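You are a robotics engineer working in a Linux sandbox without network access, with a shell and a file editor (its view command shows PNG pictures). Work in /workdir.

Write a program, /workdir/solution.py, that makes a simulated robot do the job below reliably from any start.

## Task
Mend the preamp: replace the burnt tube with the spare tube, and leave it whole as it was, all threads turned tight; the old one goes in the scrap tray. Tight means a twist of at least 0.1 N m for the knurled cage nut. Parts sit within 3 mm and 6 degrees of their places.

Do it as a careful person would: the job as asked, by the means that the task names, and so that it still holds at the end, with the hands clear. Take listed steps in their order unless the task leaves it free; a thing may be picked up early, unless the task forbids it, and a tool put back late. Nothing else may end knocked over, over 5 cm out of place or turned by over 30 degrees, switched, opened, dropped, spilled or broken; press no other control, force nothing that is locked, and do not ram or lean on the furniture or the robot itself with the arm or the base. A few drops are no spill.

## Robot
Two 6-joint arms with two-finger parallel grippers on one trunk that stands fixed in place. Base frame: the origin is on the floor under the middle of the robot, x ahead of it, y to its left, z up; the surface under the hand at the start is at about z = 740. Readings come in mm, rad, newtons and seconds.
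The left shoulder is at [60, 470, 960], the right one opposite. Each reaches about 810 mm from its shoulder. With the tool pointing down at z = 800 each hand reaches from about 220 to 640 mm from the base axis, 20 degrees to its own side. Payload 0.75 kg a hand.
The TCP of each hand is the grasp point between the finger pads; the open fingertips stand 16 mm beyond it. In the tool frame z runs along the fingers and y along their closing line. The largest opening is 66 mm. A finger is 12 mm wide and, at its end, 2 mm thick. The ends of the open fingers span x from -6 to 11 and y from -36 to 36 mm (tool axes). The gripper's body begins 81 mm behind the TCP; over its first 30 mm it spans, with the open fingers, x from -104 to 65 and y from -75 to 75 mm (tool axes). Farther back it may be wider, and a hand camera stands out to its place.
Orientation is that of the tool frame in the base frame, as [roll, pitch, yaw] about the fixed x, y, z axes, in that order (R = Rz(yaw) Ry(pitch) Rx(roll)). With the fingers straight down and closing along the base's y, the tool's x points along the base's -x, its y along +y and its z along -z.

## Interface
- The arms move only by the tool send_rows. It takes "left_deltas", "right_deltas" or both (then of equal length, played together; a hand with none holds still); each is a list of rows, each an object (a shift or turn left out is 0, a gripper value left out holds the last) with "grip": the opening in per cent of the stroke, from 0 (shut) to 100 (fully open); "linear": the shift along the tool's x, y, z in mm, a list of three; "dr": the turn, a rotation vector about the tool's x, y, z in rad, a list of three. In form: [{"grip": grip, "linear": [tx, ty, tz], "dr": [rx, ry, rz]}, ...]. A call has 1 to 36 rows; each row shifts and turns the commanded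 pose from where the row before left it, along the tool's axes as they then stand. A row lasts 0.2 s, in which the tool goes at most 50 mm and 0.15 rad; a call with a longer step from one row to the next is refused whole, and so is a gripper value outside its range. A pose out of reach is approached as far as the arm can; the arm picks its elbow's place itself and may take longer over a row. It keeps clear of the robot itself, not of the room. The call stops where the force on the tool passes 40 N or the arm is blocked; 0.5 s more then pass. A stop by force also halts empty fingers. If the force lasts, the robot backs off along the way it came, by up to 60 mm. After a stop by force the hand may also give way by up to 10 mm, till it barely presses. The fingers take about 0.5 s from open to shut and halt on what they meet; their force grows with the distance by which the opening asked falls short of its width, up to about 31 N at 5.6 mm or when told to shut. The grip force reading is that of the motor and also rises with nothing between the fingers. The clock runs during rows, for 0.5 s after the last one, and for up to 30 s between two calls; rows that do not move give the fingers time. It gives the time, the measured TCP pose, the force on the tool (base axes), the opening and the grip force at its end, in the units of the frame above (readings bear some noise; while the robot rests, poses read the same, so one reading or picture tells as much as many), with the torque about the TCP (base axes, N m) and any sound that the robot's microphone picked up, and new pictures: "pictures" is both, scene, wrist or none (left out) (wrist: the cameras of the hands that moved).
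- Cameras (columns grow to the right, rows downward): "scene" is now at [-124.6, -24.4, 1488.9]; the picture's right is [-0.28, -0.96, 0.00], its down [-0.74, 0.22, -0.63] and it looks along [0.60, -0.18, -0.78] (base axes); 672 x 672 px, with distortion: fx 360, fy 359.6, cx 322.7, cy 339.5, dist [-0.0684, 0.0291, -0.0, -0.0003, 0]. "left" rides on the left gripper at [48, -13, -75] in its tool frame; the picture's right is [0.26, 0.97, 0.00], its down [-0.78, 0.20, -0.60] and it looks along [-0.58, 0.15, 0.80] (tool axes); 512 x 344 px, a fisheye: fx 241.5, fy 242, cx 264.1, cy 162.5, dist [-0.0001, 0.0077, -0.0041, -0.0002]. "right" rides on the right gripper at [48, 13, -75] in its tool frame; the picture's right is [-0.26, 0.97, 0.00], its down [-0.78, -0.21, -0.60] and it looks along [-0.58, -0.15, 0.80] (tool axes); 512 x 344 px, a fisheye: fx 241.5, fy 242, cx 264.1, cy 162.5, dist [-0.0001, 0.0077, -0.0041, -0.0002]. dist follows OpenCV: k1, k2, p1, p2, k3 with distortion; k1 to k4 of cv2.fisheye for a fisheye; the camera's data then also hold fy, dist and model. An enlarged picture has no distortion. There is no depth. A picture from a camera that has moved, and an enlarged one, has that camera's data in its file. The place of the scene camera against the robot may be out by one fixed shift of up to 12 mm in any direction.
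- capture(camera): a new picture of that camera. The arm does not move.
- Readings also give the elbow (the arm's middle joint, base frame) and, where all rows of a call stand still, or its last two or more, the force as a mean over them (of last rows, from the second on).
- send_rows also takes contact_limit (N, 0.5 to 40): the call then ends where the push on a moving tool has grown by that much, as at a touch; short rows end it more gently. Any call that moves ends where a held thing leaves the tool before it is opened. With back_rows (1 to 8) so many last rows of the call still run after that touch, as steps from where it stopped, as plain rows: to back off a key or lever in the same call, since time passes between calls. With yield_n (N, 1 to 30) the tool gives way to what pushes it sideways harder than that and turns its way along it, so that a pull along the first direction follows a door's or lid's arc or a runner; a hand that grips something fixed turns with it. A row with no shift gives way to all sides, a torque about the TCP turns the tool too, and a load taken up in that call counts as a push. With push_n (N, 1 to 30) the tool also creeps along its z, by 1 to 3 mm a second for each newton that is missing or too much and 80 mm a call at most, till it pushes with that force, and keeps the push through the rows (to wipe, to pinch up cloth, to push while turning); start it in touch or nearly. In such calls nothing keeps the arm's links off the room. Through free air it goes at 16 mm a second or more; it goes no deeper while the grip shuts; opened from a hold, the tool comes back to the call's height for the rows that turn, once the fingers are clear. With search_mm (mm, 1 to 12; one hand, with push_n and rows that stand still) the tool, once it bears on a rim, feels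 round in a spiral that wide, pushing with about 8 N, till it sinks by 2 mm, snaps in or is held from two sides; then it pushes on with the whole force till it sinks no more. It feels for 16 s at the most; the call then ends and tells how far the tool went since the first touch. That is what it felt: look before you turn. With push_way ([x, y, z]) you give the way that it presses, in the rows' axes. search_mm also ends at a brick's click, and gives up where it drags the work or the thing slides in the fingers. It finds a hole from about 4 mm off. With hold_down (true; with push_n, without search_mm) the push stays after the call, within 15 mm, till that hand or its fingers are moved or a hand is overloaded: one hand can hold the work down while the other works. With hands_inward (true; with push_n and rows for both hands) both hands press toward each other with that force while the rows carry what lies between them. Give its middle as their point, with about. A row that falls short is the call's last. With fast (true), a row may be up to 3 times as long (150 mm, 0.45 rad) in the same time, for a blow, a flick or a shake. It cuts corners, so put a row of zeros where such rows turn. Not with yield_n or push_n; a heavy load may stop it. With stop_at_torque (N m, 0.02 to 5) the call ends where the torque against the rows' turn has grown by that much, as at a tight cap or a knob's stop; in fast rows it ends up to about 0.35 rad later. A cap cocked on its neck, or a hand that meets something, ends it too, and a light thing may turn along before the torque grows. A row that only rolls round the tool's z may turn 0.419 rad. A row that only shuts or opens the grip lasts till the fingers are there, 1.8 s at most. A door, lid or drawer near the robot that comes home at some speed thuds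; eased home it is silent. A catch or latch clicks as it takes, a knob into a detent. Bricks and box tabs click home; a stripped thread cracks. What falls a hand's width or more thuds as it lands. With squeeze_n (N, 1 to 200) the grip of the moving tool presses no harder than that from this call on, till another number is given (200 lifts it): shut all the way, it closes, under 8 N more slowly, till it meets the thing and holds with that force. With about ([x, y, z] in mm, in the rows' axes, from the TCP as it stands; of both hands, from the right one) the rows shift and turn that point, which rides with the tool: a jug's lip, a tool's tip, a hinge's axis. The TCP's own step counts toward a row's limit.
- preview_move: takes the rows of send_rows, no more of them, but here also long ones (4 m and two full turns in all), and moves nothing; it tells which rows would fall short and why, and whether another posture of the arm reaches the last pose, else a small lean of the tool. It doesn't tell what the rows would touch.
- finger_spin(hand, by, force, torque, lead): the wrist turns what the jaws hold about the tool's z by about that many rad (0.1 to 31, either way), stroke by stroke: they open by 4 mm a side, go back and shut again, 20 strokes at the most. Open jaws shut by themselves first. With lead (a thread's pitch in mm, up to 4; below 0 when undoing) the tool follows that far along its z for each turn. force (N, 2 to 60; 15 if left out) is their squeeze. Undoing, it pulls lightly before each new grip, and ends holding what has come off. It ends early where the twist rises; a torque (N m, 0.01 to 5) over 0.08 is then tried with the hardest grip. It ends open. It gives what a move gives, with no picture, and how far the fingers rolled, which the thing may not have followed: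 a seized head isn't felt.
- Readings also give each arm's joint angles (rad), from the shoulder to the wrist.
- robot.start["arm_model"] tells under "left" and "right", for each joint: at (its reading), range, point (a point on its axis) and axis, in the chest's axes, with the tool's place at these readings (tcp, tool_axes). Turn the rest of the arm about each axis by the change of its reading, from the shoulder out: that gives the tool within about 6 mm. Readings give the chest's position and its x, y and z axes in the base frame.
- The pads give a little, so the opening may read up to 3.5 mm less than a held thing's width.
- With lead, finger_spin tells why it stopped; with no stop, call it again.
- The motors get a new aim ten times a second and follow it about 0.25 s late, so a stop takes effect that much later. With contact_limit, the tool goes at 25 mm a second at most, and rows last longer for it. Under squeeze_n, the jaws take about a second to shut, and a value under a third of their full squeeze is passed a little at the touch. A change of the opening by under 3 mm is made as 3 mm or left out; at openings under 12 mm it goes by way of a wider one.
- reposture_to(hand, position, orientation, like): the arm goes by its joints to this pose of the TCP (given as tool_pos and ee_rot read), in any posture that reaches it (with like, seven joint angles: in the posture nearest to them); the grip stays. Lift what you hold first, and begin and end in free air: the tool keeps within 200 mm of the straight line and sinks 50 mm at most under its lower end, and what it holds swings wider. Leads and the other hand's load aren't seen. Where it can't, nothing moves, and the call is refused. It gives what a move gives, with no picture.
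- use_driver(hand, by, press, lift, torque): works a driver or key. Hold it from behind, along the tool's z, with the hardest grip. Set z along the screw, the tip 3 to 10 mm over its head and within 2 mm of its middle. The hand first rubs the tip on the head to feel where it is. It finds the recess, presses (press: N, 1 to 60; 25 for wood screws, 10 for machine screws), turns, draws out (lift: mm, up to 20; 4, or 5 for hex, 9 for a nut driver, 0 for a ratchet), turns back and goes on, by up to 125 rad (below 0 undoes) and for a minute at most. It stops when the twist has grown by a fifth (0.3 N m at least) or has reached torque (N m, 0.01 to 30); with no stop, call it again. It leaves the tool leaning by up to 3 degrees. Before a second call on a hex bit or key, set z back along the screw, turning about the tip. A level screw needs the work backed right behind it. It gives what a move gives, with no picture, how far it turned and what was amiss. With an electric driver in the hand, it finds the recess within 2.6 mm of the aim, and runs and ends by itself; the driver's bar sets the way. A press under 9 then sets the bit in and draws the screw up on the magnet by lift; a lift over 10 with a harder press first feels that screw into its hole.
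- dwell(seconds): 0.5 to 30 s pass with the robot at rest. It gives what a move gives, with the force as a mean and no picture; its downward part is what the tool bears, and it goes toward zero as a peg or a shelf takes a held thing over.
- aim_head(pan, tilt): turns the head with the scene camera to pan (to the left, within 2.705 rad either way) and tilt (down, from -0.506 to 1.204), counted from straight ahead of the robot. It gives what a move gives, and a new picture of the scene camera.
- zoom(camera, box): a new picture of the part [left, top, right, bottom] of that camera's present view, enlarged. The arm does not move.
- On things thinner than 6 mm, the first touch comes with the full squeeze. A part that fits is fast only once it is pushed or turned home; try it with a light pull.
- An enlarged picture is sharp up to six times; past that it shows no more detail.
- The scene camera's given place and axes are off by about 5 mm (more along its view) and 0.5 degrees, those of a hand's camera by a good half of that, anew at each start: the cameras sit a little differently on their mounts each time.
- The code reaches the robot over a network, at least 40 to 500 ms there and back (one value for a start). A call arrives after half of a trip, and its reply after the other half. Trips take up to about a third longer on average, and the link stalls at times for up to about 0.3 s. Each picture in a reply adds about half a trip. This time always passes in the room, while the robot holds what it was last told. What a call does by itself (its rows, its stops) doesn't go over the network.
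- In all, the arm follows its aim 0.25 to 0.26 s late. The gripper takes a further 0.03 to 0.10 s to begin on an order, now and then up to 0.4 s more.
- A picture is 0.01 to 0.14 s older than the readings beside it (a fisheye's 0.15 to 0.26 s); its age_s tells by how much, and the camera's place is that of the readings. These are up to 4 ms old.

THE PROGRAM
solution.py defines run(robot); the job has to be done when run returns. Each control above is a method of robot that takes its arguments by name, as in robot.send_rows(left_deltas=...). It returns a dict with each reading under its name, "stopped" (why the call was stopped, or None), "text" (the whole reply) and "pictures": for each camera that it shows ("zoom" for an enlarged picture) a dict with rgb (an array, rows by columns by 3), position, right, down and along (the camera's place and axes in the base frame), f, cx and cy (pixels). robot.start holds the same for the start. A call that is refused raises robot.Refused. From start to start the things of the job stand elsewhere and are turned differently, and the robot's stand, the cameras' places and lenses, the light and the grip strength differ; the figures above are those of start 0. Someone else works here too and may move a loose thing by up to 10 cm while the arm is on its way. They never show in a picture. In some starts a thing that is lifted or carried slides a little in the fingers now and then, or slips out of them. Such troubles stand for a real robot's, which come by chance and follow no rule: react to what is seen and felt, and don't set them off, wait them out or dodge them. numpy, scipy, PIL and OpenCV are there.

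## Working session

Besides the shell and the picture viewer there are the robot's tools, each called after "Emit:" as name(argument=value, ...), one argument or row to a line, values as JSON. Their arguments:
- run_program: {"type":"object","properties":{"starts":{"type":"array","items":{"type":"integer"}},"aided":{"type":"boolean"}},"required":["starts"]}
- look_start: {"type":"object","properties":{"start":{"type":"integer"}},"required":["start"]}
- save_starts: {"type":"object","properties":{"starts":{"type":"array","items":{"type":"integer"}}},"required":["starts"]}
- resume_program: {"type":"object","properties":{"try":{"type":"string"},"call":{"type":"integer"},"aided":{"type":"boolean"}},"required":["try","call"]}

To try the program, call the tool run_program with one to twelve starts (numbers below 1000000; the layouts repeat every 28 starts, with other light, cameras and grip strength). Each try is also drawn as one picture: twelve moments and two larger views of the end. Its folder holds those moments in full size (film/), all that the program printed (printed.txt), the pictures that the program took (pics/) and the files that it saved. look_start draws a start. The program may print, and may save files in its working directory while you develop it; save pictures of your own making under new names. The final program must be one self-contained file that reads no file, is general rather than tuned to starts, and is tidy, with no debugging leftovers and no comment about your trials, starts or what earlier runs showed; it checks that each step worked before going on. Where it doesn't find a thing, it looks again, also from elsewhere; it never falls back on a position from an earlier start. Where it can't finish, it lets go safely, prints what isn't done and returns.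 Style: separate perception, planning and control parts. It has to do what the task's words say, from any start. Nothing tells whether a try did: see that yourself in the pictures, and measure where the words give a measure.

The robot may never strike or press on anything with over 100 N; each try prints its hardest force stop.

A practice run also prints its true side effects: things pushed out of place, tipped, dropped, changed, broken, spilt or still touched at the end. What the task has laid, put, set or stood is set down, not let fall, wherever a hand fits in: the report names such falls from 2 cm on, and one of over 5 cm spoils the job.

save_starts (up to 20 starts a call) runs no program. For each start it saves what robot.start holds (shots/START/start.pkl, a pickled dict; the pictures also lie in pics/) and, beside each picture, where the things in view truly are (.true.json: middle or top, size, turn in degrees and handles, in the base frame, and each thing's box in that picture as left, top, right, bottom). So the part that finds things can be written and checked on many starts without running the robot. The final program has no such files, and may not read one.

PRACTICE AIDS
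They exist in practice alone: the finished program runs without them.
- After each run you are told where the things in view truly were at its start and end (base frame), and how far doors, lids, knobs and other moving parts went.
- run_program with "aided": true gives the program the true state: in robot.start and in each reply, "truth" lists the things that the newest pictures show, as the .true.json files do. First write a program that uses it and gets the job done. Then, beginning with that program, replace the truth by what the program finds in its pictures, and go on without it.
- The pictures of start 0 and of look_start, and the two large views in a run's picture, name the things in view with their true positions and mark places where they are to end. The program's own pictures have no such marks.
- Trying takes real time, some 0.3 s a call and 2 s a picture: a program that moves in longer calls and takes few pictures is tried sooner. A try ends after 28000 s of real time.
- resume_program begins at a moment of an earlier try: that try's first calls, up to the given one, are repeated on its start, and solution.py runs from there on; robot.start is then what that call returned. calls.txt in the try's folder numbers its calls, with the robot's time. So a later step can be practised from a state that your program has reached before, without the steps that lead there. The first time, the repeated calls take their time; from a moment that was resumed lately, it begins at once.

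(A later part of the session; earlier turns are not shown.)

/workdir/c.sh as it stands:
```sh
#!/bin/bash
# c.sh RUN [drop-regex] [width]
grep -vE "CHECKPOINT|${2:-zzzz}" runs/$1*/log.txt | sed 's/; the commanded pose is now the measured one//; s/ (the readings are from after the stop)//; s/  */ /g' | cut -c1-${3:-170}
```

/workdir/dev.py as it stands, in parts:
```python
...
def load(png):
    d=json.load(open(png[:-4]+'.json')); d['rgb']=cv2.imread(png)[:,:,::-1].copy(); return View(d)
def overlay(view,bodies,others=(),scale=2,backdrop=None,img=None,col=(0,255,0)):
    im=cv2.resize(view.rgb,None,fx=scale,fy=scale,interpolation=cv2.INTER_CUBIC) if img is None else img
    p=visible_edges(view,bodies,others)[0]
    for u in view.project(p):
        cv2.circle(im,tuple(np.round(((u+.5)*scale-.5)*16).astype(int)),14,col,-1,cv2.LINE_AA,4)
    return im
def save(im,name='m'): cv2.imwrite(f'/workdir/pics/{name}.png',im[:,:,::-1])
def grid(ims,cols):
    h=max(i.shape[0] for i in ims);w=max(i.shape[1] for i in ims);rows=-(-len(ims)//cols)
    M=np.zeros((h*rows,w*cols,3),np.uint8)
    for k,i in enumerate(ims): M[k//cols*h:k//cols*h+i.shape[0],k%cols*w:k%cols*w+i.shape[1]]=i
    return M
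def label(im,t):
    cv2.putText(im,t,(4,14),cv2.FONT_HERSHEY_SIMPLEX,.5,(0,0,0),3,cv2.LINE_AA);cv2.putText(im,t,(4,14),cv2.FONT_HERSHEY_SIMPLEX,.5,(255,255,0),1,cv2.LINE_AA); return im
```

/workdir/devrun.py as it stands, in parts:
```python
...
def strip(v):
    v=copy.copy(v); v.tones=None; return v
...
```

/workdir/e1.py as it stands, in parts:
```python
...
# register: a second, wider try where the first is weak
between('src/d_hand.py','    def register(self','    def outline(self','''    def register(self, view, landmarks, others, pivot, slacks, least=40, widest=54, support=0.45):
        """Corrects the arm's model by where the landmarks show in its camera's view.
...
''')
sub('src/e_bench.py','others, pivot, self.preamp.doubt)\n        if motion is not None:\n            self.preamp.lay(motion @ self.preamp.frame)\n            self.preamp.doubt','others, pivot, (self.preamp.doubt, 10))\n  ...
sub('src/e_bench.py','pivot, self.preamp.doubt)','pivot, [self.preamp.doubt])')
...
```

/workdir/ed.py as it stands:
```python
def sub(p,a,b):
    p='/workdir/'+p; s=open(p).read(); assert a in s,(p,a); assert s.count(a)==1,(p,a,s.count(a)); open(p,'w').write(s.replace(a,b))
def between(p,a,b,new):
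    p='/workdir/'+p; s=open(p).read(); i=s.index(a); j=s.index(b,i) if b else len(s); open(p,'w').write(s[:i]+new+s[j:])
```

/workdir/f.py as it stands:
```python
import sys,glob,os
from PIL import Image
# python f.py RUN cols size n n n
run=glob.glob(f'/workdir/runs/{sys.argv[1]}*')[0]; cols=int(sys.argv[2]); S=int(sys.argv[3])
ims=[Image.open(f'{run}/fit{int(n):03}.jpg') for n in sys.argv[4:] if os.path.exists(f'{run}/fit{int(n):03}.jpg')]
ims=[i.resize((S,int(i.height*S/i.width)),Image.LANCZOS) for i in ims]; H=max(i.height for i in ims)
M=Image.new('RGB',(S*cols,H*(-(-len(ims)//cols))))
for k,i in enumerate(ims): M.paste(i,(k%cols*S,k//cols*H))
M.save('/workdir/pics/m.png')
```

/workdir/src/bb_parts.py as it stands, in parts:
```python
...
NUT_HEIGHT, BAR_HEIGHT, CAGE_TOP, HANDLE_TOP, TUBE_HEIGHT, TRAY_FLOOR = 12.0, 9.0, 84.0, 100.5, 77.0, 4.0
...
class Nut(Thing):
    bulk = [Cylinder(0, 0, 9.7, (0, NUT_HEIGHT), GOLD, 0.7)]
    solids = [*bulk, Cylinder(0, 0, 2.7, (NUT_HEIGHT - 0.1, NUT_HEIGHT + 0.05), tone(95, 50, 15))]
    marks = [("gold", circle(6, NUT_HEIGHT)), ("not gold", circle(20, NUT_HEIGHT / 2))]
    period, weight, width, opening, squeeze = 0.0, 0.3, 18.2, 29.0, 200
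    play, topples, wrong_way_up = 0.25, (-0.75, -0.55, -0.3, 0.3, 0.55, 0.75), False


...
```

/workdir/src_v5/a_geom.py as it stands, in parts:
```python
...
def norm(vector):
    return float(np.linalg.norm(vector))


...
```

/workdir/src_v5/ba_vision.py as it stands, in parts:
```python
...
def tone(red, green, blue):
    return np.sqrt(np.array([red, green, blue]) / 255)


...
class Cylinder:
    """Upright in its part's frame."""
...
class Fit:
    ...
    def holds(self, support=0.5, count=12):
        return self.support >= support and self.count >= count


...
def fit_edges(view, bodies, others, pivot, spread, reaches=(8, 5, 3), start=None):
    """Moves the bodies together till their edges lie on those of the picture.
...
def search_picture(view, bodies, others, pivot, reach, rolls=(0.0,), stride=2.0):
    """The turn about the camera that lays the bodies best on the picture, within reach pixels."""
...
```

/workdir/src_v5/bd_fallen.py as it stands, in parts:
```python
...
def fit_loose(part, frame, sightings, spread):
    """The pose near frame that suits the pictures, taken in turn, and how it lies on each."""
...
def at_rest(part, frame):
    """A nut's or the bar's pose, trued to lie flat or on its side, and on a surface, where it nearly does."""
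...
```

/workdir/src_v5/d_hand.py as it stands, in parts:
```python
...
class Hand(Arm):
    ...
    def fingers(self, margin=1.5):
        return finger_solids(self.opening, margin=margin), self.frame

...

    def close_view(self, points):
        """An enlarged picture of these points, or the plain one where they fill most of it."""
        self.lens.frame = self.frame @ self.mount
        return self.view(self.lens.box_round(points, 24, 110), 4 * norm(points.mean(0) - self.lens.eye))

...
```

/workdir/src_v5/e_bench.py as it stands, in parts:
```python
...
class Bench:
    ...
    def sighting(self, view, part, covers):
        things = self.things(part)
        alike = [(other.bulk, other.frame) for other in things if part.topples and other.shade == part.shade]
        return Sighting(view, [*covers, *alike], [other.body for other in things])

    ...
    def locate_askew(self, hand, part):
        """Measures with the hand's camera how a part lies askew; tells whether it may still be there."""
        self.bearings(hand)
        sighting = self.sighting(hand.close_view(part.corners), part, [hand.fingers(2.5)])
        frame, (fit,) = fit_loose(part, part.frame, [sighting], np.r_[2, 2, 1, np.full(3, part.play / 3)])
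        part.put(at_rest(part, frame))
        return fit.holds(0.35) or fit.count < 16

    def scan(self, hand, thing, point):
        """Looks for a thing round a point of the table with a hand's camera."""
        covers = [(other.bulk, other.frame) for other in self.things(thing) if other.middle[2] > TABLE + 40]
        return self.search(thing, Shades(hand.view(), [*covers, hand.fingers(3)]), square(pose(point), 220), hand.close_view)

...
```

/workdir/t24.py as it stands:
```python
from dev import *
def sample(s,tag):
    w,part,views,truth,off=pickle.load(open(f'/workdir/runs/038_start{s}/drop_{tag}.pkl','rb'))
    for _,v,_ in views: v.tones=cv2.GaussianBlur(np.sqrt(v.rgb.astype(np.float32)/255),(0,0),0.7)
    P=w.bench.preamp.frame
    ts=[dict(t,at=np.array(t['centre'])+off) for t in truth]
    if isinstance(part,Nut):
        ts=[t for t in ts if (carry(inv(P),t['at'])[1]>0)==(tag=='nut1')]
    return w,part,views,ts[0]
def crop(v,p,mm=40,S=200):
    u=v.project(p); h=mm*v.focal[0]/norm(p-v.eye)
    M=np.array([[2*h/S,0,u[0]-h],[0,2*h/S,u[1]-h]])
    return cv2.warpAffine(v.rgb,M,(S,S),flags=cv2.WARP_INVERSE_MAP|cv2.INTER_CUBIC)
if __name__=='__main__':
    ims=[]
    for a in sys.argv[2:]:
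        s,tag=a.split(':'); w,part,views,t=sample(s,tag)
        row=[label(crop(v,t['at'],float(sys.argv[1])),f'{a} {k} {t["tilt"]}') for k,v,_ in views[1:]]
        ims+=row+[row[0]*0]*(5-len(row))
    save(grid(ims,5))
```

```bash
cd /workdir && python f.py 041_start58 3 450 178 181 202; cat src/ba_vision.py | sed -n 1,400p
```

```text
# ======================================================================
# Perception: cameras, solid models and edge fitting
# ======================================================================


class View:
    """One picture with its lens and its pose in the base frame."""

    def __init__(self, picture, finest=np.inf):
        """finest is the longest focal length (pixels) that is of use; a finer picture is scaled down to it."""
        scale = min(1.0, finest / picture["f"])
        self.rgb = cv2.resize(np.asarray(picture["rgb"]), None, fx=scale, fy=scale, interpolation=cv2.INTER_AREA)
        self.height, self.width = self.rgb.shape[:2]
        self.frame = pose(picture["position"], from_axes([picture["right"], picture["down"], picture["along"]]))
        self.focal = scale * np.array([picture["f"], picture.get("fy", picture["f"])])
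        self.centre = scale * (np.array([picture["cx"], picture["cy"]]) + 0.5) - 0.5
        self.fisheye = picture.get("model") == "fisheye"
        self.dist = np.zeros(5)
        given = np.asarray(picture.get("dist", []), float)
        self.dist[:len(given)] = given
        self.tones = cv2.GaussianBlur(np.sqrt(self.rgb.astype(np.float32) / 255), (0, 0), 0.7)

    @property
    def eye(self):
        return self.frame[:3, 3]

    def _gain(self, square):
        k = self.dist
        if self.fisheye:
            return 1 + square * (k[0] + square * (k[1] + square * (k[2] + square * k[3])))
        return 1 + square * (k[0] + square * (k[1] + square * k[4]))

    def _skew(self, plane):
        x, y = plane[..., 0], plane[..., 1]
        p, q = self.dist[2:4]
        square = x * x + y * y
        return np.stack([2 * p * x * y + q * (square + 2 * x * x),
                         2 * q * x * y + p * (square + 2 * y * y)], -1)

    def project(self, points):
        local = carry(inv(self.frame), points)
        if self.fisheye:
            radius = np.linalg.norm(local[..., :2], axis=-1, keepdims=True) + 1e-9
            angle = np.minimum(np.arctan2(radius, local[..., 2:]), 1.7)
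            plane = local[..., :2] / radius * angle * self._gain(angle ** 2)
        else:
            plane = np.clip(local[..., :2] / np.maximum(local[..., 2:], 1e-3), -4, 4)
            plane = plane * self._gain((plane ** 2).sum(-1, keepdims=True)) + self._skew(plane)
        return plane * self.focal + self.centre

    def rays(self, pixels):
        seen = (np.asarray(pixels, float) - self.centre) / self.focal
        plane = seen
        for _ in range(6):
            skew = 0 if self.fisheye else self._skew(plane)
            plane = (seen - skew) / self._gain((plane ** 2).sum(-1, keepdims=True))
        if self.fisheye:
            angle = np.linalg.norm(plane, axis=-1, keepdims=True) + 1e-9
            local = np.concatenate([plane / angle * np.sin(angle), np.cos(angle)], -1)
        else:
            local = unit(np.concatenate([plane, np.ones_like(plane[..., :1])], -1))
        return local @ self.frame[:3, :3].T

    def on_level(self, pixels, height):
        rays = self.rays(pixels)
        return self.eye + rays * (height - self.eye[2]) / rays[..., 2:]

    def shows(self, pixels, margin=4):
        pixels = np.asarray(pixels)
        inside = ((pixels > margin) & (pixels < np.array([self.width, self.height]) - 1 - margin)).all(-1)
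        if self.fisheye:
            inside &= np.linalg.norm(pixels - [self.width / 2, self.height / 2], axis=-1) < 0.48 * self.width
        return inside

    def box_round(self, points, margin, least):
        """A square of the picture, for enlarging, that holds the points; None where it would be too large."""
        pixels = self.project(points)
        low, high = pixels.min(0), pixels.max(0)
        half = max((high - low).max() / 2 + margin, least / 2)
        if half > 0.4 * self.height:
            return None
        middle = np.clip((low + high) / 2, half, np.array([self.width, self.height]) - half)
        return [int(edge) for edge in (*(middle - half), *(middle + half))]

    def sample(self, pixels, image=None):
        pixels = np.asarray(pixels, np.float32)
        return cv2.remap(self.tones if image is None else image, pixels[..., 0], pixels[..., 1],
                         cv2.INTER_LINEAR, borderMode=cv2.BORDER_REPLICATE)


def tone(red, green, blue):
    return np.sqrt(np.array([red, green, blue]) / 255)


UNKNOWN = np.full(3, np.nan)
SHINY = np.full(3, -1.0)


class Box:
    def __init__(self, xs, ys, zs, colour, fillet=0.0, weight=1.0):
        self.low, self.high = self.bounds = np.sort(np.array([xs, ys, zs], float)).T
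        self.colour, self.fillet, self.weight = colour, fillet, weight

    def hit(self, eye, rays):
        first, second = (self.low - eye) / rays, (self.high - eye) / rays
        near, far = np.minimum(first, second).max(1), np.maximum(first, second).min(1)
        return np.where((near < far) & (near > 0), near, np.inf)

    def distance(self, points):
        return _outside(np.maximum(self.low - points, points - self.high))

    def surface(self):
        points = lattice(*zip(self.low, self.high), 16)
        return points[self.distance(points) > -0.1]

    def edges(self, eye, spacing):
        low, high = self.low + self.fillet, self.high - self.fillet
        points, ways = [], []
        for axis in range(3):
            count = int((high[axis] - low[axis] - 2) / spacing) + 1
            steps = low[axis] + (high[axis] - low[axis]) * (np.arange(count) + 1) / (count + 1)
            for first in (low, high):
                for second in (low, high):
                    line = np.empty((count, 3))
                    line[:, axis] = steps
                    line[:, axis - 1], line[:, axis - 2] = first[axis - 1], second[axis - 2]
                    points.append(line)
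                    ways.append(np.tile(np.eye(3)[axis], (count, 1)))
        return _rounded(np.vstack(points), np.vstack(ways), eye, (low + high) / 2, self.fillet)


class Cylinder:
    """Upright in its part's frame."""

    def __init__(self, x, y, radius, zs, colour, fillet=0.0, weight=1.0):
        self.middle, self.radius, self.zs = np.array([x, y], float), radius, zs
        self.bounds = np.array([(x - radius, y - radius, zs[0]), (x + radius, y + radius, zs[1])])
        self.colour, self.fillet, self.weight = colour, fillet, weight

    def hit(self, eye, rays):
        offset = eye[:2] - self.middle
        a, b = (rays[:, :2] ** 2).sum(1) + 1e-12, rays[:, :2] @ offset
        square = b * b - a * (offset @ offset - self.radius ** 2)
        root = np.sqrt(np.maximum(square, 0))
        first, second = (self.zs[0] - eye[2]) / rays[:, 2], (self.zs[1] - eye[2]) / rays[:, 2]
        near = np.maximum((-b - root) / a, np.minimum(first, second))
        far = np.minimum((-b + root) / a, np.maximum(first, second))
        return np.where((square > 0) & (near < far) & (near > 0), near, np.inf)

    def distance(self, points):
        radial = np.linalg.norm(points[..., :2] - self.middle, axis=-1) - self.radius
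        return _outside(np.stack([radial, np.maximum(self.zs[0] - points[..., 2], points[..., 2] - self.zs[1])], -1))

    def surface(self):
        return np.vstack([circle(self.radius, z, *self.middle) for z in lattice(0, 0, self.zs, 18)[:, 2]])

    def edges(self, eye, spacing):
        radius, low, high = self.radius - self.fillet, self.zs[0] + self.fillet, self.zs[1] - self.fillet
        around = angles(max(10, int(8 * self.radius / spacing)))
        ring = np.c_[np.cos(around), np.sin(around), 0 * around]
        axis = np.r_[self.middle, 0]
        points = [axis + ring * radius + Z * level for level in (low, high)]
        ways = [np.cross(Z, ring)] * 2
        offset = eye[:2] - self.middle
        count = int((high - low) / spacing)
        if norm(offset) > 1.2 * self.radius and count:
            levels = low + (high - low) * (np.arange(count) + 0.5) / count
            for sign in (-1, 1):
                angle = np.arctan2(offset[1], offset[0]) + sign * np.arccos(self.radius / norm(offset))
                points.append(axis + radius * np.array([np.cos(angle), np.sin(angle), 0]) + np.outer(levels, Z))
                ways.append(np.tile(Z, (count, 1)))
        return _rounded(np.vstack(points), np.vstack(ways), eye, axis + Z * (low + high) / 2, self.fillet)


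class Dome:
    """A ball on its part's upright axis, of which the outline of the upper half shows."""

    fillet, weight = 0.0, 1.0

    def __init__(self, z, radius, colour):
        self.middle, self.radius, self.colour = Z * z, radius, colour

    def hit(self, eye, rays):
        along = rays @ (self.middle - eye)
        square = along ** 2 - norm(self.middle - eye) ** 2 + self.radius ** 2
        return np.where((square > 0) & (along > 0), along - np.sqrt(np.maximum(square, 0)), np.inf)

    def edges(self, eye, spacing):
        sight, sine = unit(eye - self.middle), self.radius / norm(eye - self.middle)
        around = Rotation.from_rotvec(np.outer(angles(int(7 * self.radius / spacing)), sight))
        outward = around.apply(unit(np.cross(sight, X + 0.3 * Y)))
        points = self.middle + self.radius * (sine * sight + np.sqrt(1 - sine ** 2) * outward)
        upper = points[:, 2] > self.middle[2] - 4
        return points[upper], np.cross(sight, outward)[upper], outward[upper]


class Hull:
    """A convex body; the ridges, pairs of corner numbers, are the edges that may be fitted."""

    fillet = 0.0

    def __init__(self, corners, colour=UNKNOWN, ridges=()):
        self.corners, self.colour, self.ridges = np.array(corners, float), colour, ridges
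        self.bounds, self.weight = self.corners, 1.0 if ridges else 0.0
        self.planes = np.unique(ConvexHull(self.corners).equations.round(6), axis=0)

    def hit(self, eye, rays):
        slope = rays @ self.planes[:, :3].T
        reach = -(self.planes[:, :3] @ eye + self.planes[:, 3]) / np.where(slope == 0, 1e-12, slope)
        near, far = np.where(slope < 0, reach, -np.inf).max(1), np.where(slope < 0, np.inf, reach).min(1)
        return np.where((near < far) & (far > 0), np.maximum(near, 0), np.inf)

    def distance(self, points):
        return (points @ self.planes[:, :3].T + self.planes[:, 3]).max(-1)

    def edges(self, eye, spacing):
        points, ways = [], []
        for ridge in self.ridges:
            start, end = self.corners[list(ridge)]
            count = int(norm(end - start) / spacing) + 1
            points.append(start + np.outer((np.arange(count) + 1) / (count + 1), end - start))
            ways.append(np.tile(unit(end - start), (count, 1)))
        return _rounded(np.vstack(points), np.vstack(ways), eye, self.corners.mean(0), 0.0)


def _outside(excess):
    """The signed distance from a body, given by how far points exceed it along each of its axes."""
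    return np.linalg.norm(np.maximum(excess, 0), axis=-1) + np.minimum(excess.max(-1), 0)


def _rounded(points, ways, eye, middle, fillet):
    """Edge points moved out to where a rounded edge shows its outline."""
    outward = unit(np.cross(ways, points - eye))
    outward *= np.sign(((points - middle) * outward).sum(1, keepdims=True) + 1e-9)
    return points + outward * fillet, ways, outward


def cast(eye, rays, scene):
    """Depth and nominal colour of what each ray meets; scene is a list of (solids, pose)."""
    depth, colour = np.full(len(rays), np.inf), np.tile(WOOD, (len(rays), 1))
    for solids, frame in scene:
        local_eye, local_rays = carry(inv(frame), eye), rays @ frame[:3, :3] + 1e-12
        for solid in solids:
            reach = solid.hit(local_eye, local_rays)
            nearer = reach < depth
            depth[nearer], colour[nearer] = reach[nearer], solid.colour
    return depth, colour


def visible_edges(view, bodies, others):
    """Points, directions, expected colour steps (zero: any step) and weights of the bodies' visible edges."""
    found = []
    for solids, frame in bodies:
        eye = carry(inv(frame), view.eye)
        spacing = float(np.clip(6 * norm(eye) / view.focal[0], 1.5, 4.0))
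        for solid in solids:
            if solid.weight:
                points, ways, outward = solid.edges(eye, spacing)
                found.append(np.c_[carry(frame, points), ways @ frame[:3, :3].T, outward @ frame[:3, :3].T,
                                   np.tile([solid.fillet, solid.weight], (len(points), 1))])
    found = np.vstack(found)
    found = found[view.shows(view.project(found[:, :3]))]
    points, ways, outward, fillet, weight = found[:, :3], found[:, 3:6], found[:, 6:9], found[:, 9], found[:, 10]
    distance = np.linalg.norm(points - view.eye, axis=1)
    aside = (np.maximum(1.3 * distance / view.focal[0], 0.3) + 0.5 * fillet)[:, None]
    scene = list(bodies) + list(others)
    inner_depth, inner = cast(view.eye, unit(points - outward * aside - view.eye), scene)
    outer_depth, outer = cast(view.eye, unit(points + outward * aside - view.eye), scene)
    slack = 2 + 5 * aside[:, 0]
    keep = (np.abs(inner_depth - distance) < slack + 4) & (outer_depth > distance - slack)
    shiny = (inner[:, 0] < 0) & (outer[:, 0] >= 0)
    steps = np.where(shiny[:, None] | (outer[:, :1] < 0), 0, np.nan_to_num(outer - inner))
    keep &= shiny | (np.linalg.norm(steps, axis=1) > 0.12)
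    keep &= np.abs((unit(points - view.eye) * ways).sum(1)) < 0.96
    return points[keep], outward[keep], ways[keep], steps[keep], weight[keep]


class Fit:
    """The motion about a pivot that brings a model onto the picture, and how well it lies there."""

    def __init__(self, twist, pivot, covariance, count, support):
        self.twist, self.motion, self.covariance = twist, twist_pose(twist, pivot), covariance
        self.count, self.support, self.merit = count, support, support * count ** 0.3

    def holds(self, support=0.5, count=12):
        return self.support >= support and self.count >= count


def agreement(change, steps):
    """How much of each change of colour goes the way of the expected step."""
    size = np.linalg.norm(change, axis=-1) + 1e-6
    along = np.where(steps.any(-1), np.maximum((change * unit(steps)).sum(-1), 0), 0.9 * size)
    return along * (along / size) ** 2


def edge_responses(view, points, outward, ways, steps, reach):
    """For each edge point, how well the picture shows its colour step at offsets across the edge."""
    pixels = view.project(points)
    along = unit(view.project(points + 0.1 * ways) - pixels)
    across = along[:, ::-1] * [1, -1]
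    across *= np.sign(((view.project(points + 0.1 * outward) - pixels) * across).sum(1, keepdims=True))
    offsets = np.arange(-reach - 1, reach + 1.25, 0.5)
    lines = pixels[:, None] + offsets[None, :, None] * across[:, None]
    profile = sum(view.sample(lines + side * along[:, None]) for side in (-1, 0, 1)) / 3
    change = profile[:, 4:] - profile[:, :-4]
    response = agreement(change, steps[:, None])
    return pixels, across, offsets[2:-2], response


def edge_peaks(offsets, response, count=3):
    """The strongest local maxima of each response: their offsets and strengths (0 to 1)."""
    before, here, after = response[:, :-2], response[:, 1:-1], response[:, 2:]
    height = np.where((here >= before) & (here > after), here, 0)
    place = offsets[1:-1] + 0.25 * (before - after) / np.minimum(before - 2 * here + after, -1e-9)
    best = np.argsort(-height, axis=1)[:, :count]
    height, place = np.take_along_axis(height, best, 1), np.take_along_axis(place, best, 1)
    strength = height ** 2 / (height ** 2 + 0.04 ** 2) * height / (height[:, :1] + 1e-9) ** 0.5 / (height + 1e-9) ** 0.5
    return np.where(height > 0, place, 0), strength


def fit_edges(view, bodies, others, pivot, spread, reaches=(8, 5, 3), start=None):
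    """Moves the bodies together till their edges lie on those of the picture.

    spread is the prior: standard deviations (or a covariance) of shift and turn about pivot.
    """
    spread = np.asarray(spread, float)
    covariance = spread if spread.ndim == 2 else np.diag(spread ** 2)
    prior = np.linalg.inv(covariance)
    twist = np.zeros(6) if start is None else np.r_[carry(start, pivot) - pivot, rotvec(start[:3, :3])]
    for reach in reaches:
        moved = [(solids, twist_pose(twist, pivot) @ frame) for solids, frame in bodies]
        points, outward, ways, steps, weight = visible_edges(view, moved, others)
        if len(points) < 6:
            return Fit(np.zeros(6), pivot, covariance, len(points), 0.0)
        pixels, across, offsets, response = edge_responses(view, points, outward, ways, steps, reach)
        place, strength = edge_peaks(offsets, response)
        slope = np.stack([((view.project(points + 0.01 * axis) - pixels) * across).sum(1) * 100
                          for axis in np.eye(3)], 1)
        jacobian = np.c_[slope, np.cross(points - pivot - twist[:3], slope)]
        worth = 0.5 / (1 + len(points) / 120)
        step = np.zeros(6)
        for width in np.geomspace(0.6 * reach, max(0.7, 0.2 * reach), 8):
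            miss = place - (jacobian @ step)[:, None]
            belief = strength * np.exp(-0.5 * (miss / width) ** 2)
            belief /= belief.sum(1, keepdims=True) + 0.15
            share = belief.sum(1)
            goal = (belief * place).sum(1) / (share + 1e-9)
            trust = worth * share * weight
            information = jacobian.T @ (jacobian * trust[:, None]) + prior
            step = np.linalg.solve(information, jacobian.T @ (trust * goal) - prior @ twist)
        twist = twist + step
    support = float(np.average((strength * (np.abs(miss) < 1.3)).max(1), weights=weight))
    return Fit(twist, pivot, np.linalg.inv(information), len(points), support)


def best_motion(view, bodies, others, motions, stride):
    """That one of many motions which lays the bodies' edges best on the picture, judged at a grain of stride pixels."""
    points, outward, _, steps, weight = visible_edges(view, bodies, others)
    if len(points) < 6:
        return np.eye(4)
    chosen = slice(None, None, 1 + len(points) // 260)
    points, outward, steps, weight = points[chosen], outward[chosen], steps[chosen], weight[chosen]
    across = unit(view.project(points + 0.1 * outward) - view.project(points)) * stride
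    soft, scores = cv2.GaussianBlur(view.tones, (0, 0), 0.5 * stride), []
    for batch in np.array_split(motions, 1 + len(motions) // 1000):
        pixels = view.project(points @ batch[:, :3, :3].transpose(0, 2, 1) + batch[:, None, :3, 3])
        response = agreement(view.sample(pixels + across, soft) - view.sample(pixels - across, soft), steps)
        scores.append((response ** 2 / (response ** 2 + 0.07 ** 2) * weight).sum(1))
    return motions[np.concatenate(scores).argmax()]


def search_picture(view, bodies, others, pivot, reach, rolls=(0.0,), stride=2.0):
    """The turn about the camera that lays the bodies best on the picture, within reach pixels."""
    sight = unit(pivot - view.eye)
    first = unit(np.cross(sight, view.frame[:3, 1]))
    aside = patch((-reach, reach), (-reach, reach), 0, stride) @ [first, np.cross(sight, first), sight] / view.focal[0]
    return best_motion(view, bodies, others, np.vstack([motions_about(view.eye, 0, aside) @ twist_pose(
        np.r_[0, 0, 0, sight * roll], view.eye) for roll in rolls]), stride)


def search_level(view, bodies, others, pivot, reach, turn):
    """The level shift (within reach mm) and turn (within turn rad) that lay the bodies best on the picture."""
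    step = max(1.2, reach / 12)
    shifts = patch((-reach, reach), (-reach, reach), 0, step)
    motions = [motions_about(pivot, shifts, np.tile(Z * yaw, (len(shifts), 1))) for yaw in lattice(0, 0, (-turn, turn), 0.045)[:, 2]]
    return best_motion(view, bodies, others, np.vstack(motions), max(1.5, 0.7 * step * view.focal[0] / norm(pivot - view.eye)))
```

View /workdir/pics/m.png

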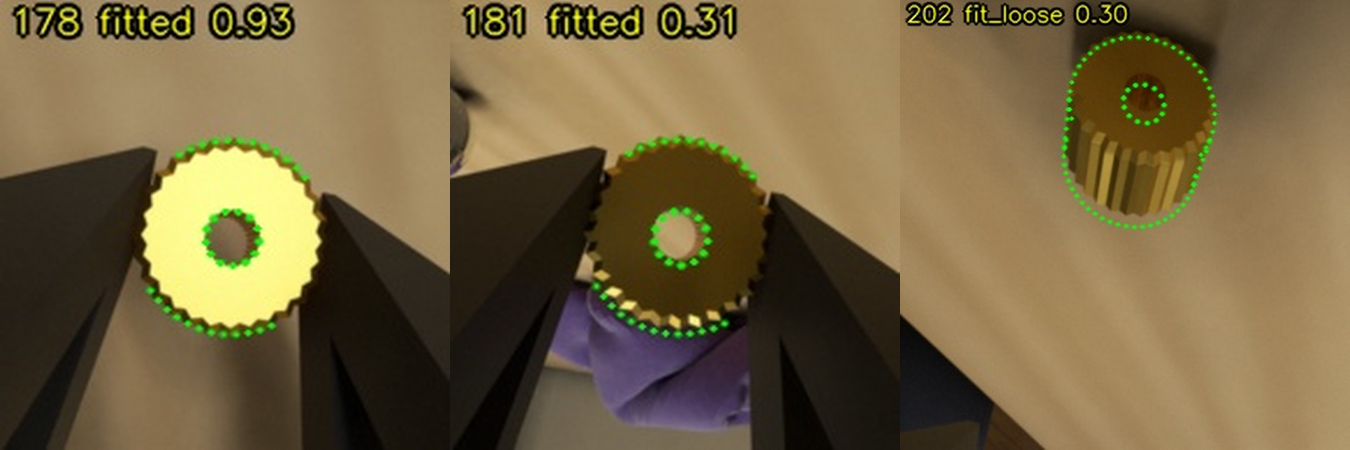

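```bash
cd /workdir && cat > t36.py <<'E'
from dev import *
def shrink(v,px,dist):
    s=min(1,px*dist/v.focal[0]); u=copy.copy(v)
    u.rgb=cv2.resize(v.rgb,None,fx=s,fy=s,interpolation=cv2.INTER_AREA); u.height,u.width=u.rgb.shape[:2]
    u.focal=v.focal*s; u.centre=s*(v.centre+.5)-.5; u.tones=cv2.GaussianBlur(np.sqrt(u.rgb.astype(np.float32)/255),(0,0),0.7); return u
if __name__=='__main__':
  R=[]
  for d in sorted(glob.glob('runs/035_*')+glob.glob('runs/04*')):
    who={}
    for l in open(d+'/log.txt'):
        if l.strip().startswith('fit#'): a=l.split(); who[int(a[0][4:])]=a[1]
    for f in sorted(glob.glob(d+'/fit*.pkl')):
        v,bodies,others,pivot,spread=pickle.load(open(f,'rb'))
        if len(bodies)!=1 or len(bodies[0][0])!=2 or getattr(bodies[0][0][0],'radius',0)!=9.7 or v.fisheye: continue
        fits=[fit_edges(shrink(v,px,norm(v.eye-pivot)),bodies,others,pivot,spread,(14,10,6,4,3) if px==4 else (10,7,5,4,3)) for px in (4,2.6,2)]
        R.append((f,who.get(int(f[-7:-4])),[x.support for x in fits],[x.count for x in fits],[norm((x.twist-fits[0].twist)[:3]) for x in fits]))
  for k in set(r[1] for r in R):
    S=np.array([r[2] for r in R if r[1]==k]); D=np.array([r[4] for r in R if r[1]==k]); C=np.array([r[3] for r in R if r[1]==k])
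    print(k,len(S),'support pct 5/25/50',np.percentile(S,(5,25,50),axis=0).round(2).tolist(),'count min',C.min(0),'diff 50/95/100',np.percentile(D,(50,95,100),axis=0).round(1).tolist())
  for r in R:
    if max(r[4])>1.5: print(r[0][5:],r[1],np.round(r[2],2),np.round(r[4],1))
E
python t36.py
```

```text
lay_by_picture 3 support pct 5/25/50 [[0.89, 0.89, 0.89], [0.89, 0.89, 0.89], [0.89, 0.89, 0.89]] count min [54 54 54] diff 50/95/100 [[0.0, 0.0, 0.0], [0.0, 0.0, 0.0], [0.0, 0.0, 0.0]]
fit_loose 3 support pct 5/25/50 [[0.57, 0.73, 0.78], [0.61, 0.77, 0.85], [0.65, 0.82, 0.95]] count min [73 51 44] diff 50/95/100 [[0.0, 0.5, 0.6], [0.0, 0.7, 0.6], [0.0, 0.7, 0.6]]
register 50 support pct 5/25/50 [[0.41, 0.47, 0.52], [0.45, 0.53, 0.56], [0.51, 0.56, 0.6]] count min [75 52 44] diff 50/95/100 [[0.0, 0.2, 0.3], [0.0, 0.5, 0.8], [0.0, 0.8, 0.9]]
fitted 123 support pct 5/25/50 [[0.38, 0.35, 0.29], [0.51, 0.52, 0.5], [0.7, 0.7, 0.72]] count min [46 32 28] diff 50/95/100 [[0.0, 0.2, 0.4], [0.0, 0.8, 1.3], [0.0, 3.4, 3.4]]
035_start0/fit499.pkl fitted [0.93 0.93 0.94] [0.  1.2 1.8]
035_start37/fit387.pkl fitted [0.54 0.54 0.49] [0.  1.  1.7]
035_start41/fit154.pkl fitted [0.31 0.25 0.3 ] [0.  3.1 2.1]
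035_start41/fit158.pkl fitted [0.51 0.5  0.46] [0.  1.1 2.3]
035_start41/fit572.pkl fitted [0.38 0.19 0.23] [0.  3.4 1. ]
040_start58/fit155.pkl fitted [0.87 0.96 0.99] [0.  2.6 3.4]
```

```bash
cd /workdir && cat > t37.py <<'E'
from t36 import *
import t24
ims=[]
for d in sorted(glob.glob('runs/035_*')):
    for l in open(d+'/log.txt'):
        if l.strip().startswith('fit#') and ' fitted ' in l and float(l.split('s=')[1][:4])<0.47:
            f=f'{d}/fit{int(l.split()[0][4:]):03}.pkl'
            v,bodies,others,pivot,spread=pickle.load(open(f,'rb'))
            if getattr(bodies[0][0][0],'radius',0)!=9.7: continue
            im=cv2.imread(f[:-3]+'jpg')[:,:,::-1]; ims.append(label(cv2.resize(im,(220,220)),'                  '+d[14:]))
print(len(ims)); save(grid(ims[:24],6))
E
python t37.py
```

```text
18
```

View /workdir/pics/m.png

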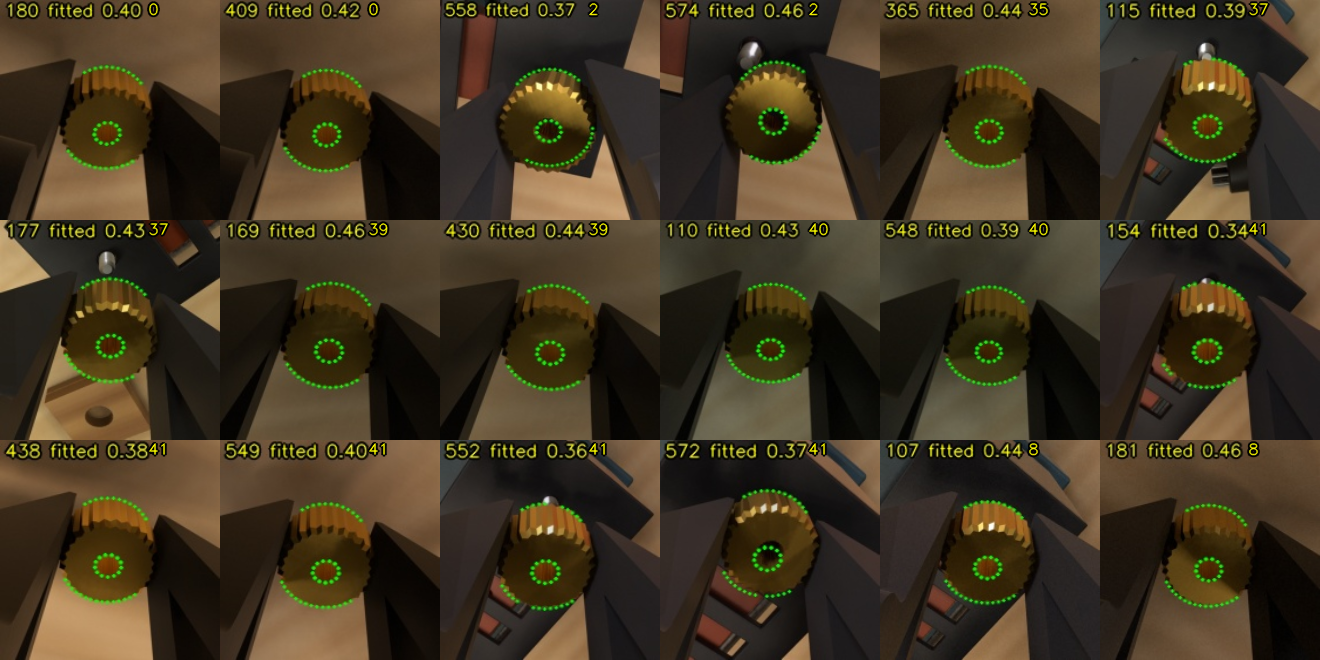

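```bash
cd /workdir && cat > t38.py <<'E'
from t36 import *
R=[]
def model(hole,r=2.7): return [Nut.bulk[0],Cylinder(0,0,r,(NUT_HEIGHT-.1,NUT_HEIGHT+.05),hole)]
V=[(4,model(tone(95,50,15))),(4,model(SHINY)),(3,model(SHINY)),(3,model(SHINY,2.5)),(2.5,model(SHINY,2.5))]
for d in sorted(glob.glob('runs/035_*')+glob.glob('runs/04*')):
    who={}
    for l in open(d+'/log.txt'):
        if l.strip().startswith('fit#'): a=l.split(); who[int(a[0][4:])]=a[1]
    for f in sorted(glob.glob(d+'/fit*.pkl')):
        v,bodies,others,pivot,spread=pickle.load(open(f,'rb'))
        if len(bodies)!=1 or len(bodies[0][0])!=2 or getattr(bodies[0][0][0],'radius',0)!=9.7 or v.fisheye: continue
        fits=[fit_edges(shrink(v,px,norm(v.eye-pivot)),[(m,bodies[0][1])],others,pivot,spread,(14,10,6,4,3)) for px,m in V]
        R.append((f,who.get(int(f[-7:-4])),[x.support for x in fits],[x.count for x in fits],[norm((x.twist-fits[0].twist)[:3]) for x in fits]))
for k in set(r[1] for r in R):
    S=np.array([r[2] for r in R if r[1]==k]); D=np.array([r[4] for r in R if r[1]==k]); C=np.array([r[3] for r in R if r[1]==k])
    print(k,len(S),'support pct 5/25/50',np.percentile(S,(5,25,50),axis=0).round(2).tolist(),'count min',C.min(0),'diff 50/95/100',np.percentile(D,(50,95,100),axis=0).round(1).tolist())
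for r in R:
    if max(r[4])>1.5: print(r[0][5:],r[1],np.round(r[2],2),np.round(r[4],1))
E
python t38.py
```

```text
lay_by_picture 3 support pct 5/25/50 [[0.89, 0.89, 0.89, 0.89, 0.89], [0.89, 0.89, 0.89, 0.89, 0.89], [0.89, 0.89, 0.89, 0.89, 0.89]] count min [54 54 54 54 54] diff 50/95/100 [[0.0, 0.0, 0.0, 0.1, 0.1], [0.0, 0.0, 0.0, 0.1, 0.1], [0.0, 0.0, 0.0, 0.1, 0.1]]
fit_loose 3 support pct 5/25/50 [[0.57, 0.38, 0.72, 0.64, 0.74], [0.61, 0.5, 0.72, 0.67, 0.79], [0.65, 0.66, 0.73, 0.7, 0.85]] count min [73 75 55 56 50] diff 50/95/100 [[0.0, 0.5, 0.4, 0.6, 0.5], [0.0, 0.6, 0.9, 0.7, 0.6], [0.0, 0.7, 0.9, 0.7, 0.6]]
register 50 support pct 5/25/50 [[0.41, 0.41, 0.44, 0.39, 0.46], [0.45, 0.44, 0.49, 0.46, 0.52], [0.51, 0.5, 0.52, 0.51, 0.55]] count min [75 75 57 57 51] diff 50/95/100 [[0.0, 0.0, 0.1, 0.2, 0.2], [0.0, 0.0, 0.4, 0.5, 0.5], [0.0, 0.0, 0.6, 0.7, 0.5]]
fitted 123 support pct 5/25/50 [[0.38, 0.59, 0.61, 0.62, 0.64], [0.51, 0.72, 0.76, 0.75, 0.77], [0.7, 0.82, 0.81, 0.81, 0.83]] count min [46 46 36 36 33] diff 50/95/100 [[0.0, 0.1, 0.2, 0.3, 0.4], [0.0, 0.4, 0.7, 1.0, 1.1], [0.0, 3.7, 3.4, 3.6, 3.0]]
035_start41/fit572.pkl fitted [0.38 0.21 0.2  0.22 0.22] [0.  3.7 3.4 3.6 3. ]
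040_start58/fit155.pkl fitted [0.87 0.87 0.96 0.88 0.96] [0.  0.  2.2 2.8 2.8]
```

```bash
cd /workdir && python - <<'E'
from ed import *
sub('src/bb_parts.py','Cylinder(0, 0, 2.7, (NUT_HEIGHT - 0.1, NUT_HEIGHT + 0.05), tone(95, 50, 15))]','Cylinder(0, 0, 2.6, (NUT_HEIGHT - 0.1, NUT_HEIGHT + 0.05), SHINY)]')
E
cat > t39.py <<'E'
from t36 import *
ims=[]
for f in ('041_start58/fit202','040_start58/fit145','040_start58/fit149'):
  v,bodies,others,pivot,spread=pickle.load(open(f'runs/{f}.pkl','rb')); bodies=[(Nut.solids,bodies[0][1])]
  for px in (4,2.5):
   for srch in (0,1):
    u=shrink(v,px,norm(v.eye-pivot))
    st=search_picture(u,bodies,others,pivot,6*px) if srch else None
    fit=fit_edges(u,bodies,others,pivot,spread,(10,6,4,3),start=st); print(f,px,srch,round(fit.support,2),fit.twist.round(2))
    ims.append(cv2.resize(overlay(u,[(s,fit.motion@fr) for s,fr in bodies],others,scale=2),(300,300)))
save(grid(ims,4))
E
python t39.py
```

```text
041_start58/fit202 4 0 0.31 [ 1.81  0.76 -0.04  0.06 -0.04  0.05]
041_start58/fit202 4 1 0.63 [ 2.5   1.9  -1.1   0.07 -0.05  0.07]
041_start58/fit202 2.5 0 0.75 [ 2.16  1.35 -1.54  0.04 -0.03  0.06]
041_start58/fit202 2.5 1 0.75 [ 2.15  1.33 -1.55  0.04 -0.02  0.06]
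040_start58/fit145 4 0 0.55 [-0.11  0.05 -1.03  0.02 -0.13 -0.  ]
040_start58/fit145 4 1 0.54 [-0.11  0.05 -1.04  0.02 -0.13 -0.  ]
040_start58/fit145 2.5 0 0.89 [-0.6   0.13 -1.41  0.03 -0.06  0.  ]
040_start58/fit145 2.5 1 0.89 [-0.6   0.13 -1.41  0.03 -0.06  0.  ]
040_start58/fit149 4 0 0.71 [ 0.06  0.21 -1.42  0.02 -0.1   0.  ]
040_start58/fit149 4 1 0.73 [ 0.04  0.21 -1.55  0.02 -0.09  0.  ]
040_start58/fit149 2.5 0 0.89 [-0.28  0.26 -1.44  0.02 -0.06  0.  ]
040_start58/fit149 2.5 1 0.89 [-0.29  0.26 -1.47  0.02 -0.06  0.  ]
```

View /workdir/pics/m.png

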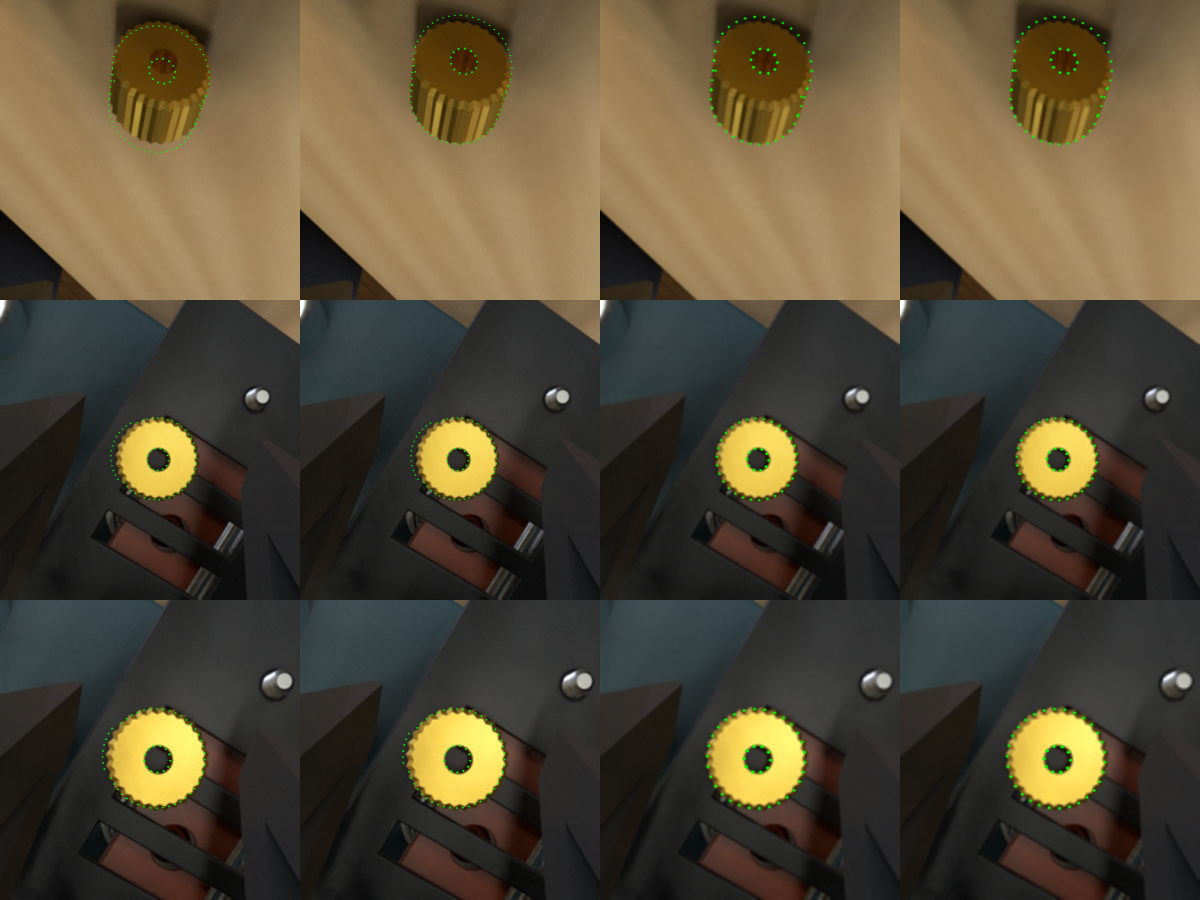

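```bash
cd /workdir && python - <<'E'
from ed import *
between('src/e_bench.py','''        sighting = self.sighting(hand.close_view(part.corners), part''','''    def scan(''','''        sighting = self.sighting(hand.close_view(part.corners, 2.5), part, [hand.fingers(2.5)])
        spread = np.r_[2, 2, 1, np.full(3, part.play / 3)]
        frame, (fit,) = fit_loose(part, part.frame, [sighting], spread)
        if not fit.holds(0.55):
            start = search_picture(sighting.view, [part.body], sighting.others, part.middle, 20)
            farther, (other,) = fit_loose(part, start @ part.frame, [sighting], spread)
            if other.holds(0.55, 16):
                frame, fit = farther, other
        part.put(at_rest(part, frame))
        return fit.holds(0.35) or fit.count < 16

''')
sub('src/d_hand.py','''    def close_view(self, points):
        """An enlarged picture of these points, or the plain one where they fill most of it."""''','''    def close_view(self, points, grain=4.0):
        """An enlarged picture of these points (grain pixels a mm at most), or the plain one where they fill most of it."""''')
sub('src/d_hand.py','24, 110), 4 * norm','24, 110), grain * norm')
E
```

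```text
(no output)
```

Emit:
resume_program(
  try="040_start58",
  call=163,
  aided=true,
)

```text
start 58: the program ran to its end; ended at 348 s after 33 calls; force stops 0; side effects: none; picture: runs/042_start58/film.png
truly, at the start (base frame, mm): clamp bar middle [457.0, 60.0, 868.0], turned -90.0 degrees; tube cage middle [457.0, 60.0, 841.0], turned -90.0 degrees; left tube middle [457.0, 107.0, 830.0], turned -90.0 degrees; spare tube middle [441.0, 367.0, 754.0], turned 161.0 degrees; right tube middle [457.0, 13.0, 830.0], turned -90.0 degrees; knurled cage nut middle [457.0, 148.0, 881.0], turned -90.0 degrees; knurled cage nut middle [457.0, -28.0, 881.0], turned -90.0 degrees; burnt tube middle [457.0, 60.0, 830.0], turned -90.0 degrees; scrap tray top [490.0, -153.0, 744.0], turned -123.0 degrees; tube stand middle [424.0, 235.0, 749.0], turned -60.0 degrees; tube preamp middle [495.0, 60.0, 811.0], turned -90.0 degrees; scrap tray middle [490.0, -153.0, 753.0], turned -123.0 degrees
truly, at the end (base frame, mm): clamp bar middle [457.0, 60.0, 868.0], turned -90.0 degrees; tube cage middle [457.0, 60.0, 841.0], turned -90.0 degrees; left tube middle [457.0, 107.0, 830.0], turned -90.0 degrees; spare tube middle [441.0, 367.0, 754.0], turned 161.0 degrees; right tube middle [457.0, 13.0, 830.0], turned -90.0 degrees; knurled cage nut middle [457.0, 148.0, 881.0], turned -90.0 degrees; knurled cage nut middle [322.0, 218.0, 750.0], turned 151.0 degrees; burnt tube middle [457.0, 60.0, 830.0], turned -90.0 degrees; scrap tray top [490.0, -153.0, 744.0], turned -123.0 degrees; tube stand middle [424.0, 235.0, 749.0], turned -60.0 degrees; tube preamp middle [495.0, 60.0, 811.0], turned -90.0 degrees
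CRASH ~~^^^^^^^^^
  File "solution.py", line 5, in body
    w.fasten(nut); tshow('knurled cage nut')
    ~~~~~~~~^^^^^
  File "/workdir/devrun.py", line 105, in h
    return g(w,*a)
  File "/workdir/src/g_job.py", line 82, in fasten
    self.turn_over(nut)
    ~~~~~~~~~~~~~~^^^^^
  File "/workdir/src/f_job.py", line 429, in turn_over
    self.set_down(self.fetch(nut, places, self.hands), places)
                  ~~~~~~~~~~^^^^^^^^^^^^^^^^^^^^^^^^^
  File "/workdir/src/f_job.py", line 225, in fetch
    raise Setback(f"no hand can carry the {thing.name}")
dev.Setback: no hand can carry the right nut


LEFT 10
```

```bash
cd /workdir && ./c.sh 042_start58 'glide|settle' 200 | head -30
```

```text
===== fasten right nut
 #165 t285 plan_carry right nut l 30.6: [316. 160. 756.] lean 45 az -131 camdn e1.6 r-0.8 -> [324. 232. 758.] lean 34 az 60 camup e2.1 r0.8
 #165 t285 plan_carry right nut l 62.3: [320. 164. 756.] lean 0 az -180 camdn e1.8 r-0.0 -> [320. 224. 756.] lean 0 az -180 camdn e2.0 r-0.0
 #167 t304 go left [316. 160. 811.] miss [0.1 0.3 0.8] [ 0. -0.2 0.1] q [ 1.21 0.68 1.63 -0.75 1.37 2.36]
 fit#169 lay_by_picture n=102 s=0.76 [-2. -2.3 1.1] [-1.3 1.2 -0.1]
 fit#169 lay_by_picture n=102 s=0.75 [-0. -2.3 1.1] [-1.3 1.2 -0.1]
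 fit#169 register n=99 s=0.69 [0.3 0.3 1. ] [-0.2 0.1 -0. ]
 #169 t306 locate True [right nut: est-true [-3.7 -8. 0. ] tilt 0.0/180 yaw -120.1/57.0 true [317.0, 161.0, 746.0]]
 fit#172 register n=98 s=0.83 [-0.5 -0.5 0.1] [-0.2 0.2 -0. ]
 #172 t309 locate True [right nut: est-true [-3.8 -8. 0. ] tilt 0.0/180 yaw -120.1/57.0 true [317.0, 161.0, 746.0]]
 #174 t312 clasp open 18.5 sq 31.9 [right nut: est-true [-3.8 -8. 0. ] tilt 0.0/180 yaw -120.1/57.0 true [317.0, 161.0, 746.0]]
 fit#177 fitted n=56 s=0.89 [ 0.7 0.9 -0.5] [-0.7 1.1 0.1]
 #177 t316 measure_hold True open 18.5 [right nut: est-true [-2.9 -7.2 -0.6] tilt 1.3/179 yaw 48.9/57.0 true [317.0, 163.0, 789.0]]
 #178 t321 go left [325. 233. 805.] miss [-1.5 0.1 -1.4] [ 0. 0.3 -0.1] q [0.46 0.4 2.08 0.73 0.91 0.88]
 fit#180 fitted n=59 s=0.72 [-0. -0. -0.2] [-0.1 0. 0.1]
 #180 t322 measure_hold True open 18.5 [right nut: est-true [-1.2 -1.3 -0.7] tilt 78.5/102 yaw 59.2/94.0 true [318.0, 217.0, 797.0]]
===== find_fallen right nut
 #185 t333 go left [ 250. 550. 1080.] miss [-0.2 1.6 -1.1] [ 0. 0.4 -0.1] q [-0.32 -0.49 1.98 -0.04 1.7 -0.37]
 #189 t339 go left [ 325. 244. 1024.] miss [ 1.2 -0.5 1.9] [ 0.3 -0.5 -0.3] q [ 0.73 0.01 1.69 -0.03 1.49 -0.1 ]
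 fit#191 register n=721 s=0.78 [ 0.6 -2.1 2.9] [-0.4 -0. -0.1]
 #193 t343 go left [ 225. 244. 1024.] miss [-2.5 -0.1 -2.9] [0.4 0.2 0. ] q [ 0.95 -0.21 1.92 -0.03 1.48 0.11]
 fit#195 register n=698 s=0.73 [ 0.8 -2.4 3.6] [-0.4 -0.2 -0.1]
 #195 pose_of_fallen ['0.66/55', '0.59/52', '0.59/47']
 #195 t344 find_fallen right nut True askew True edge False [-135. 158. 11.] [right nut: est-true [1. 0.3 0.6] tilt 38.2/90 yaw 127.0/151.0 true [322.0, 218.0, 750.0]]
 #196 t344 plan_carry NONE
 #196 t344 plan_carry NONE
Traceback (most recent call last):
 File "/workdir/devrun.py", line 125, in go
 if body: body(robot,w)
 ~~~~^^^^^^^^^
```

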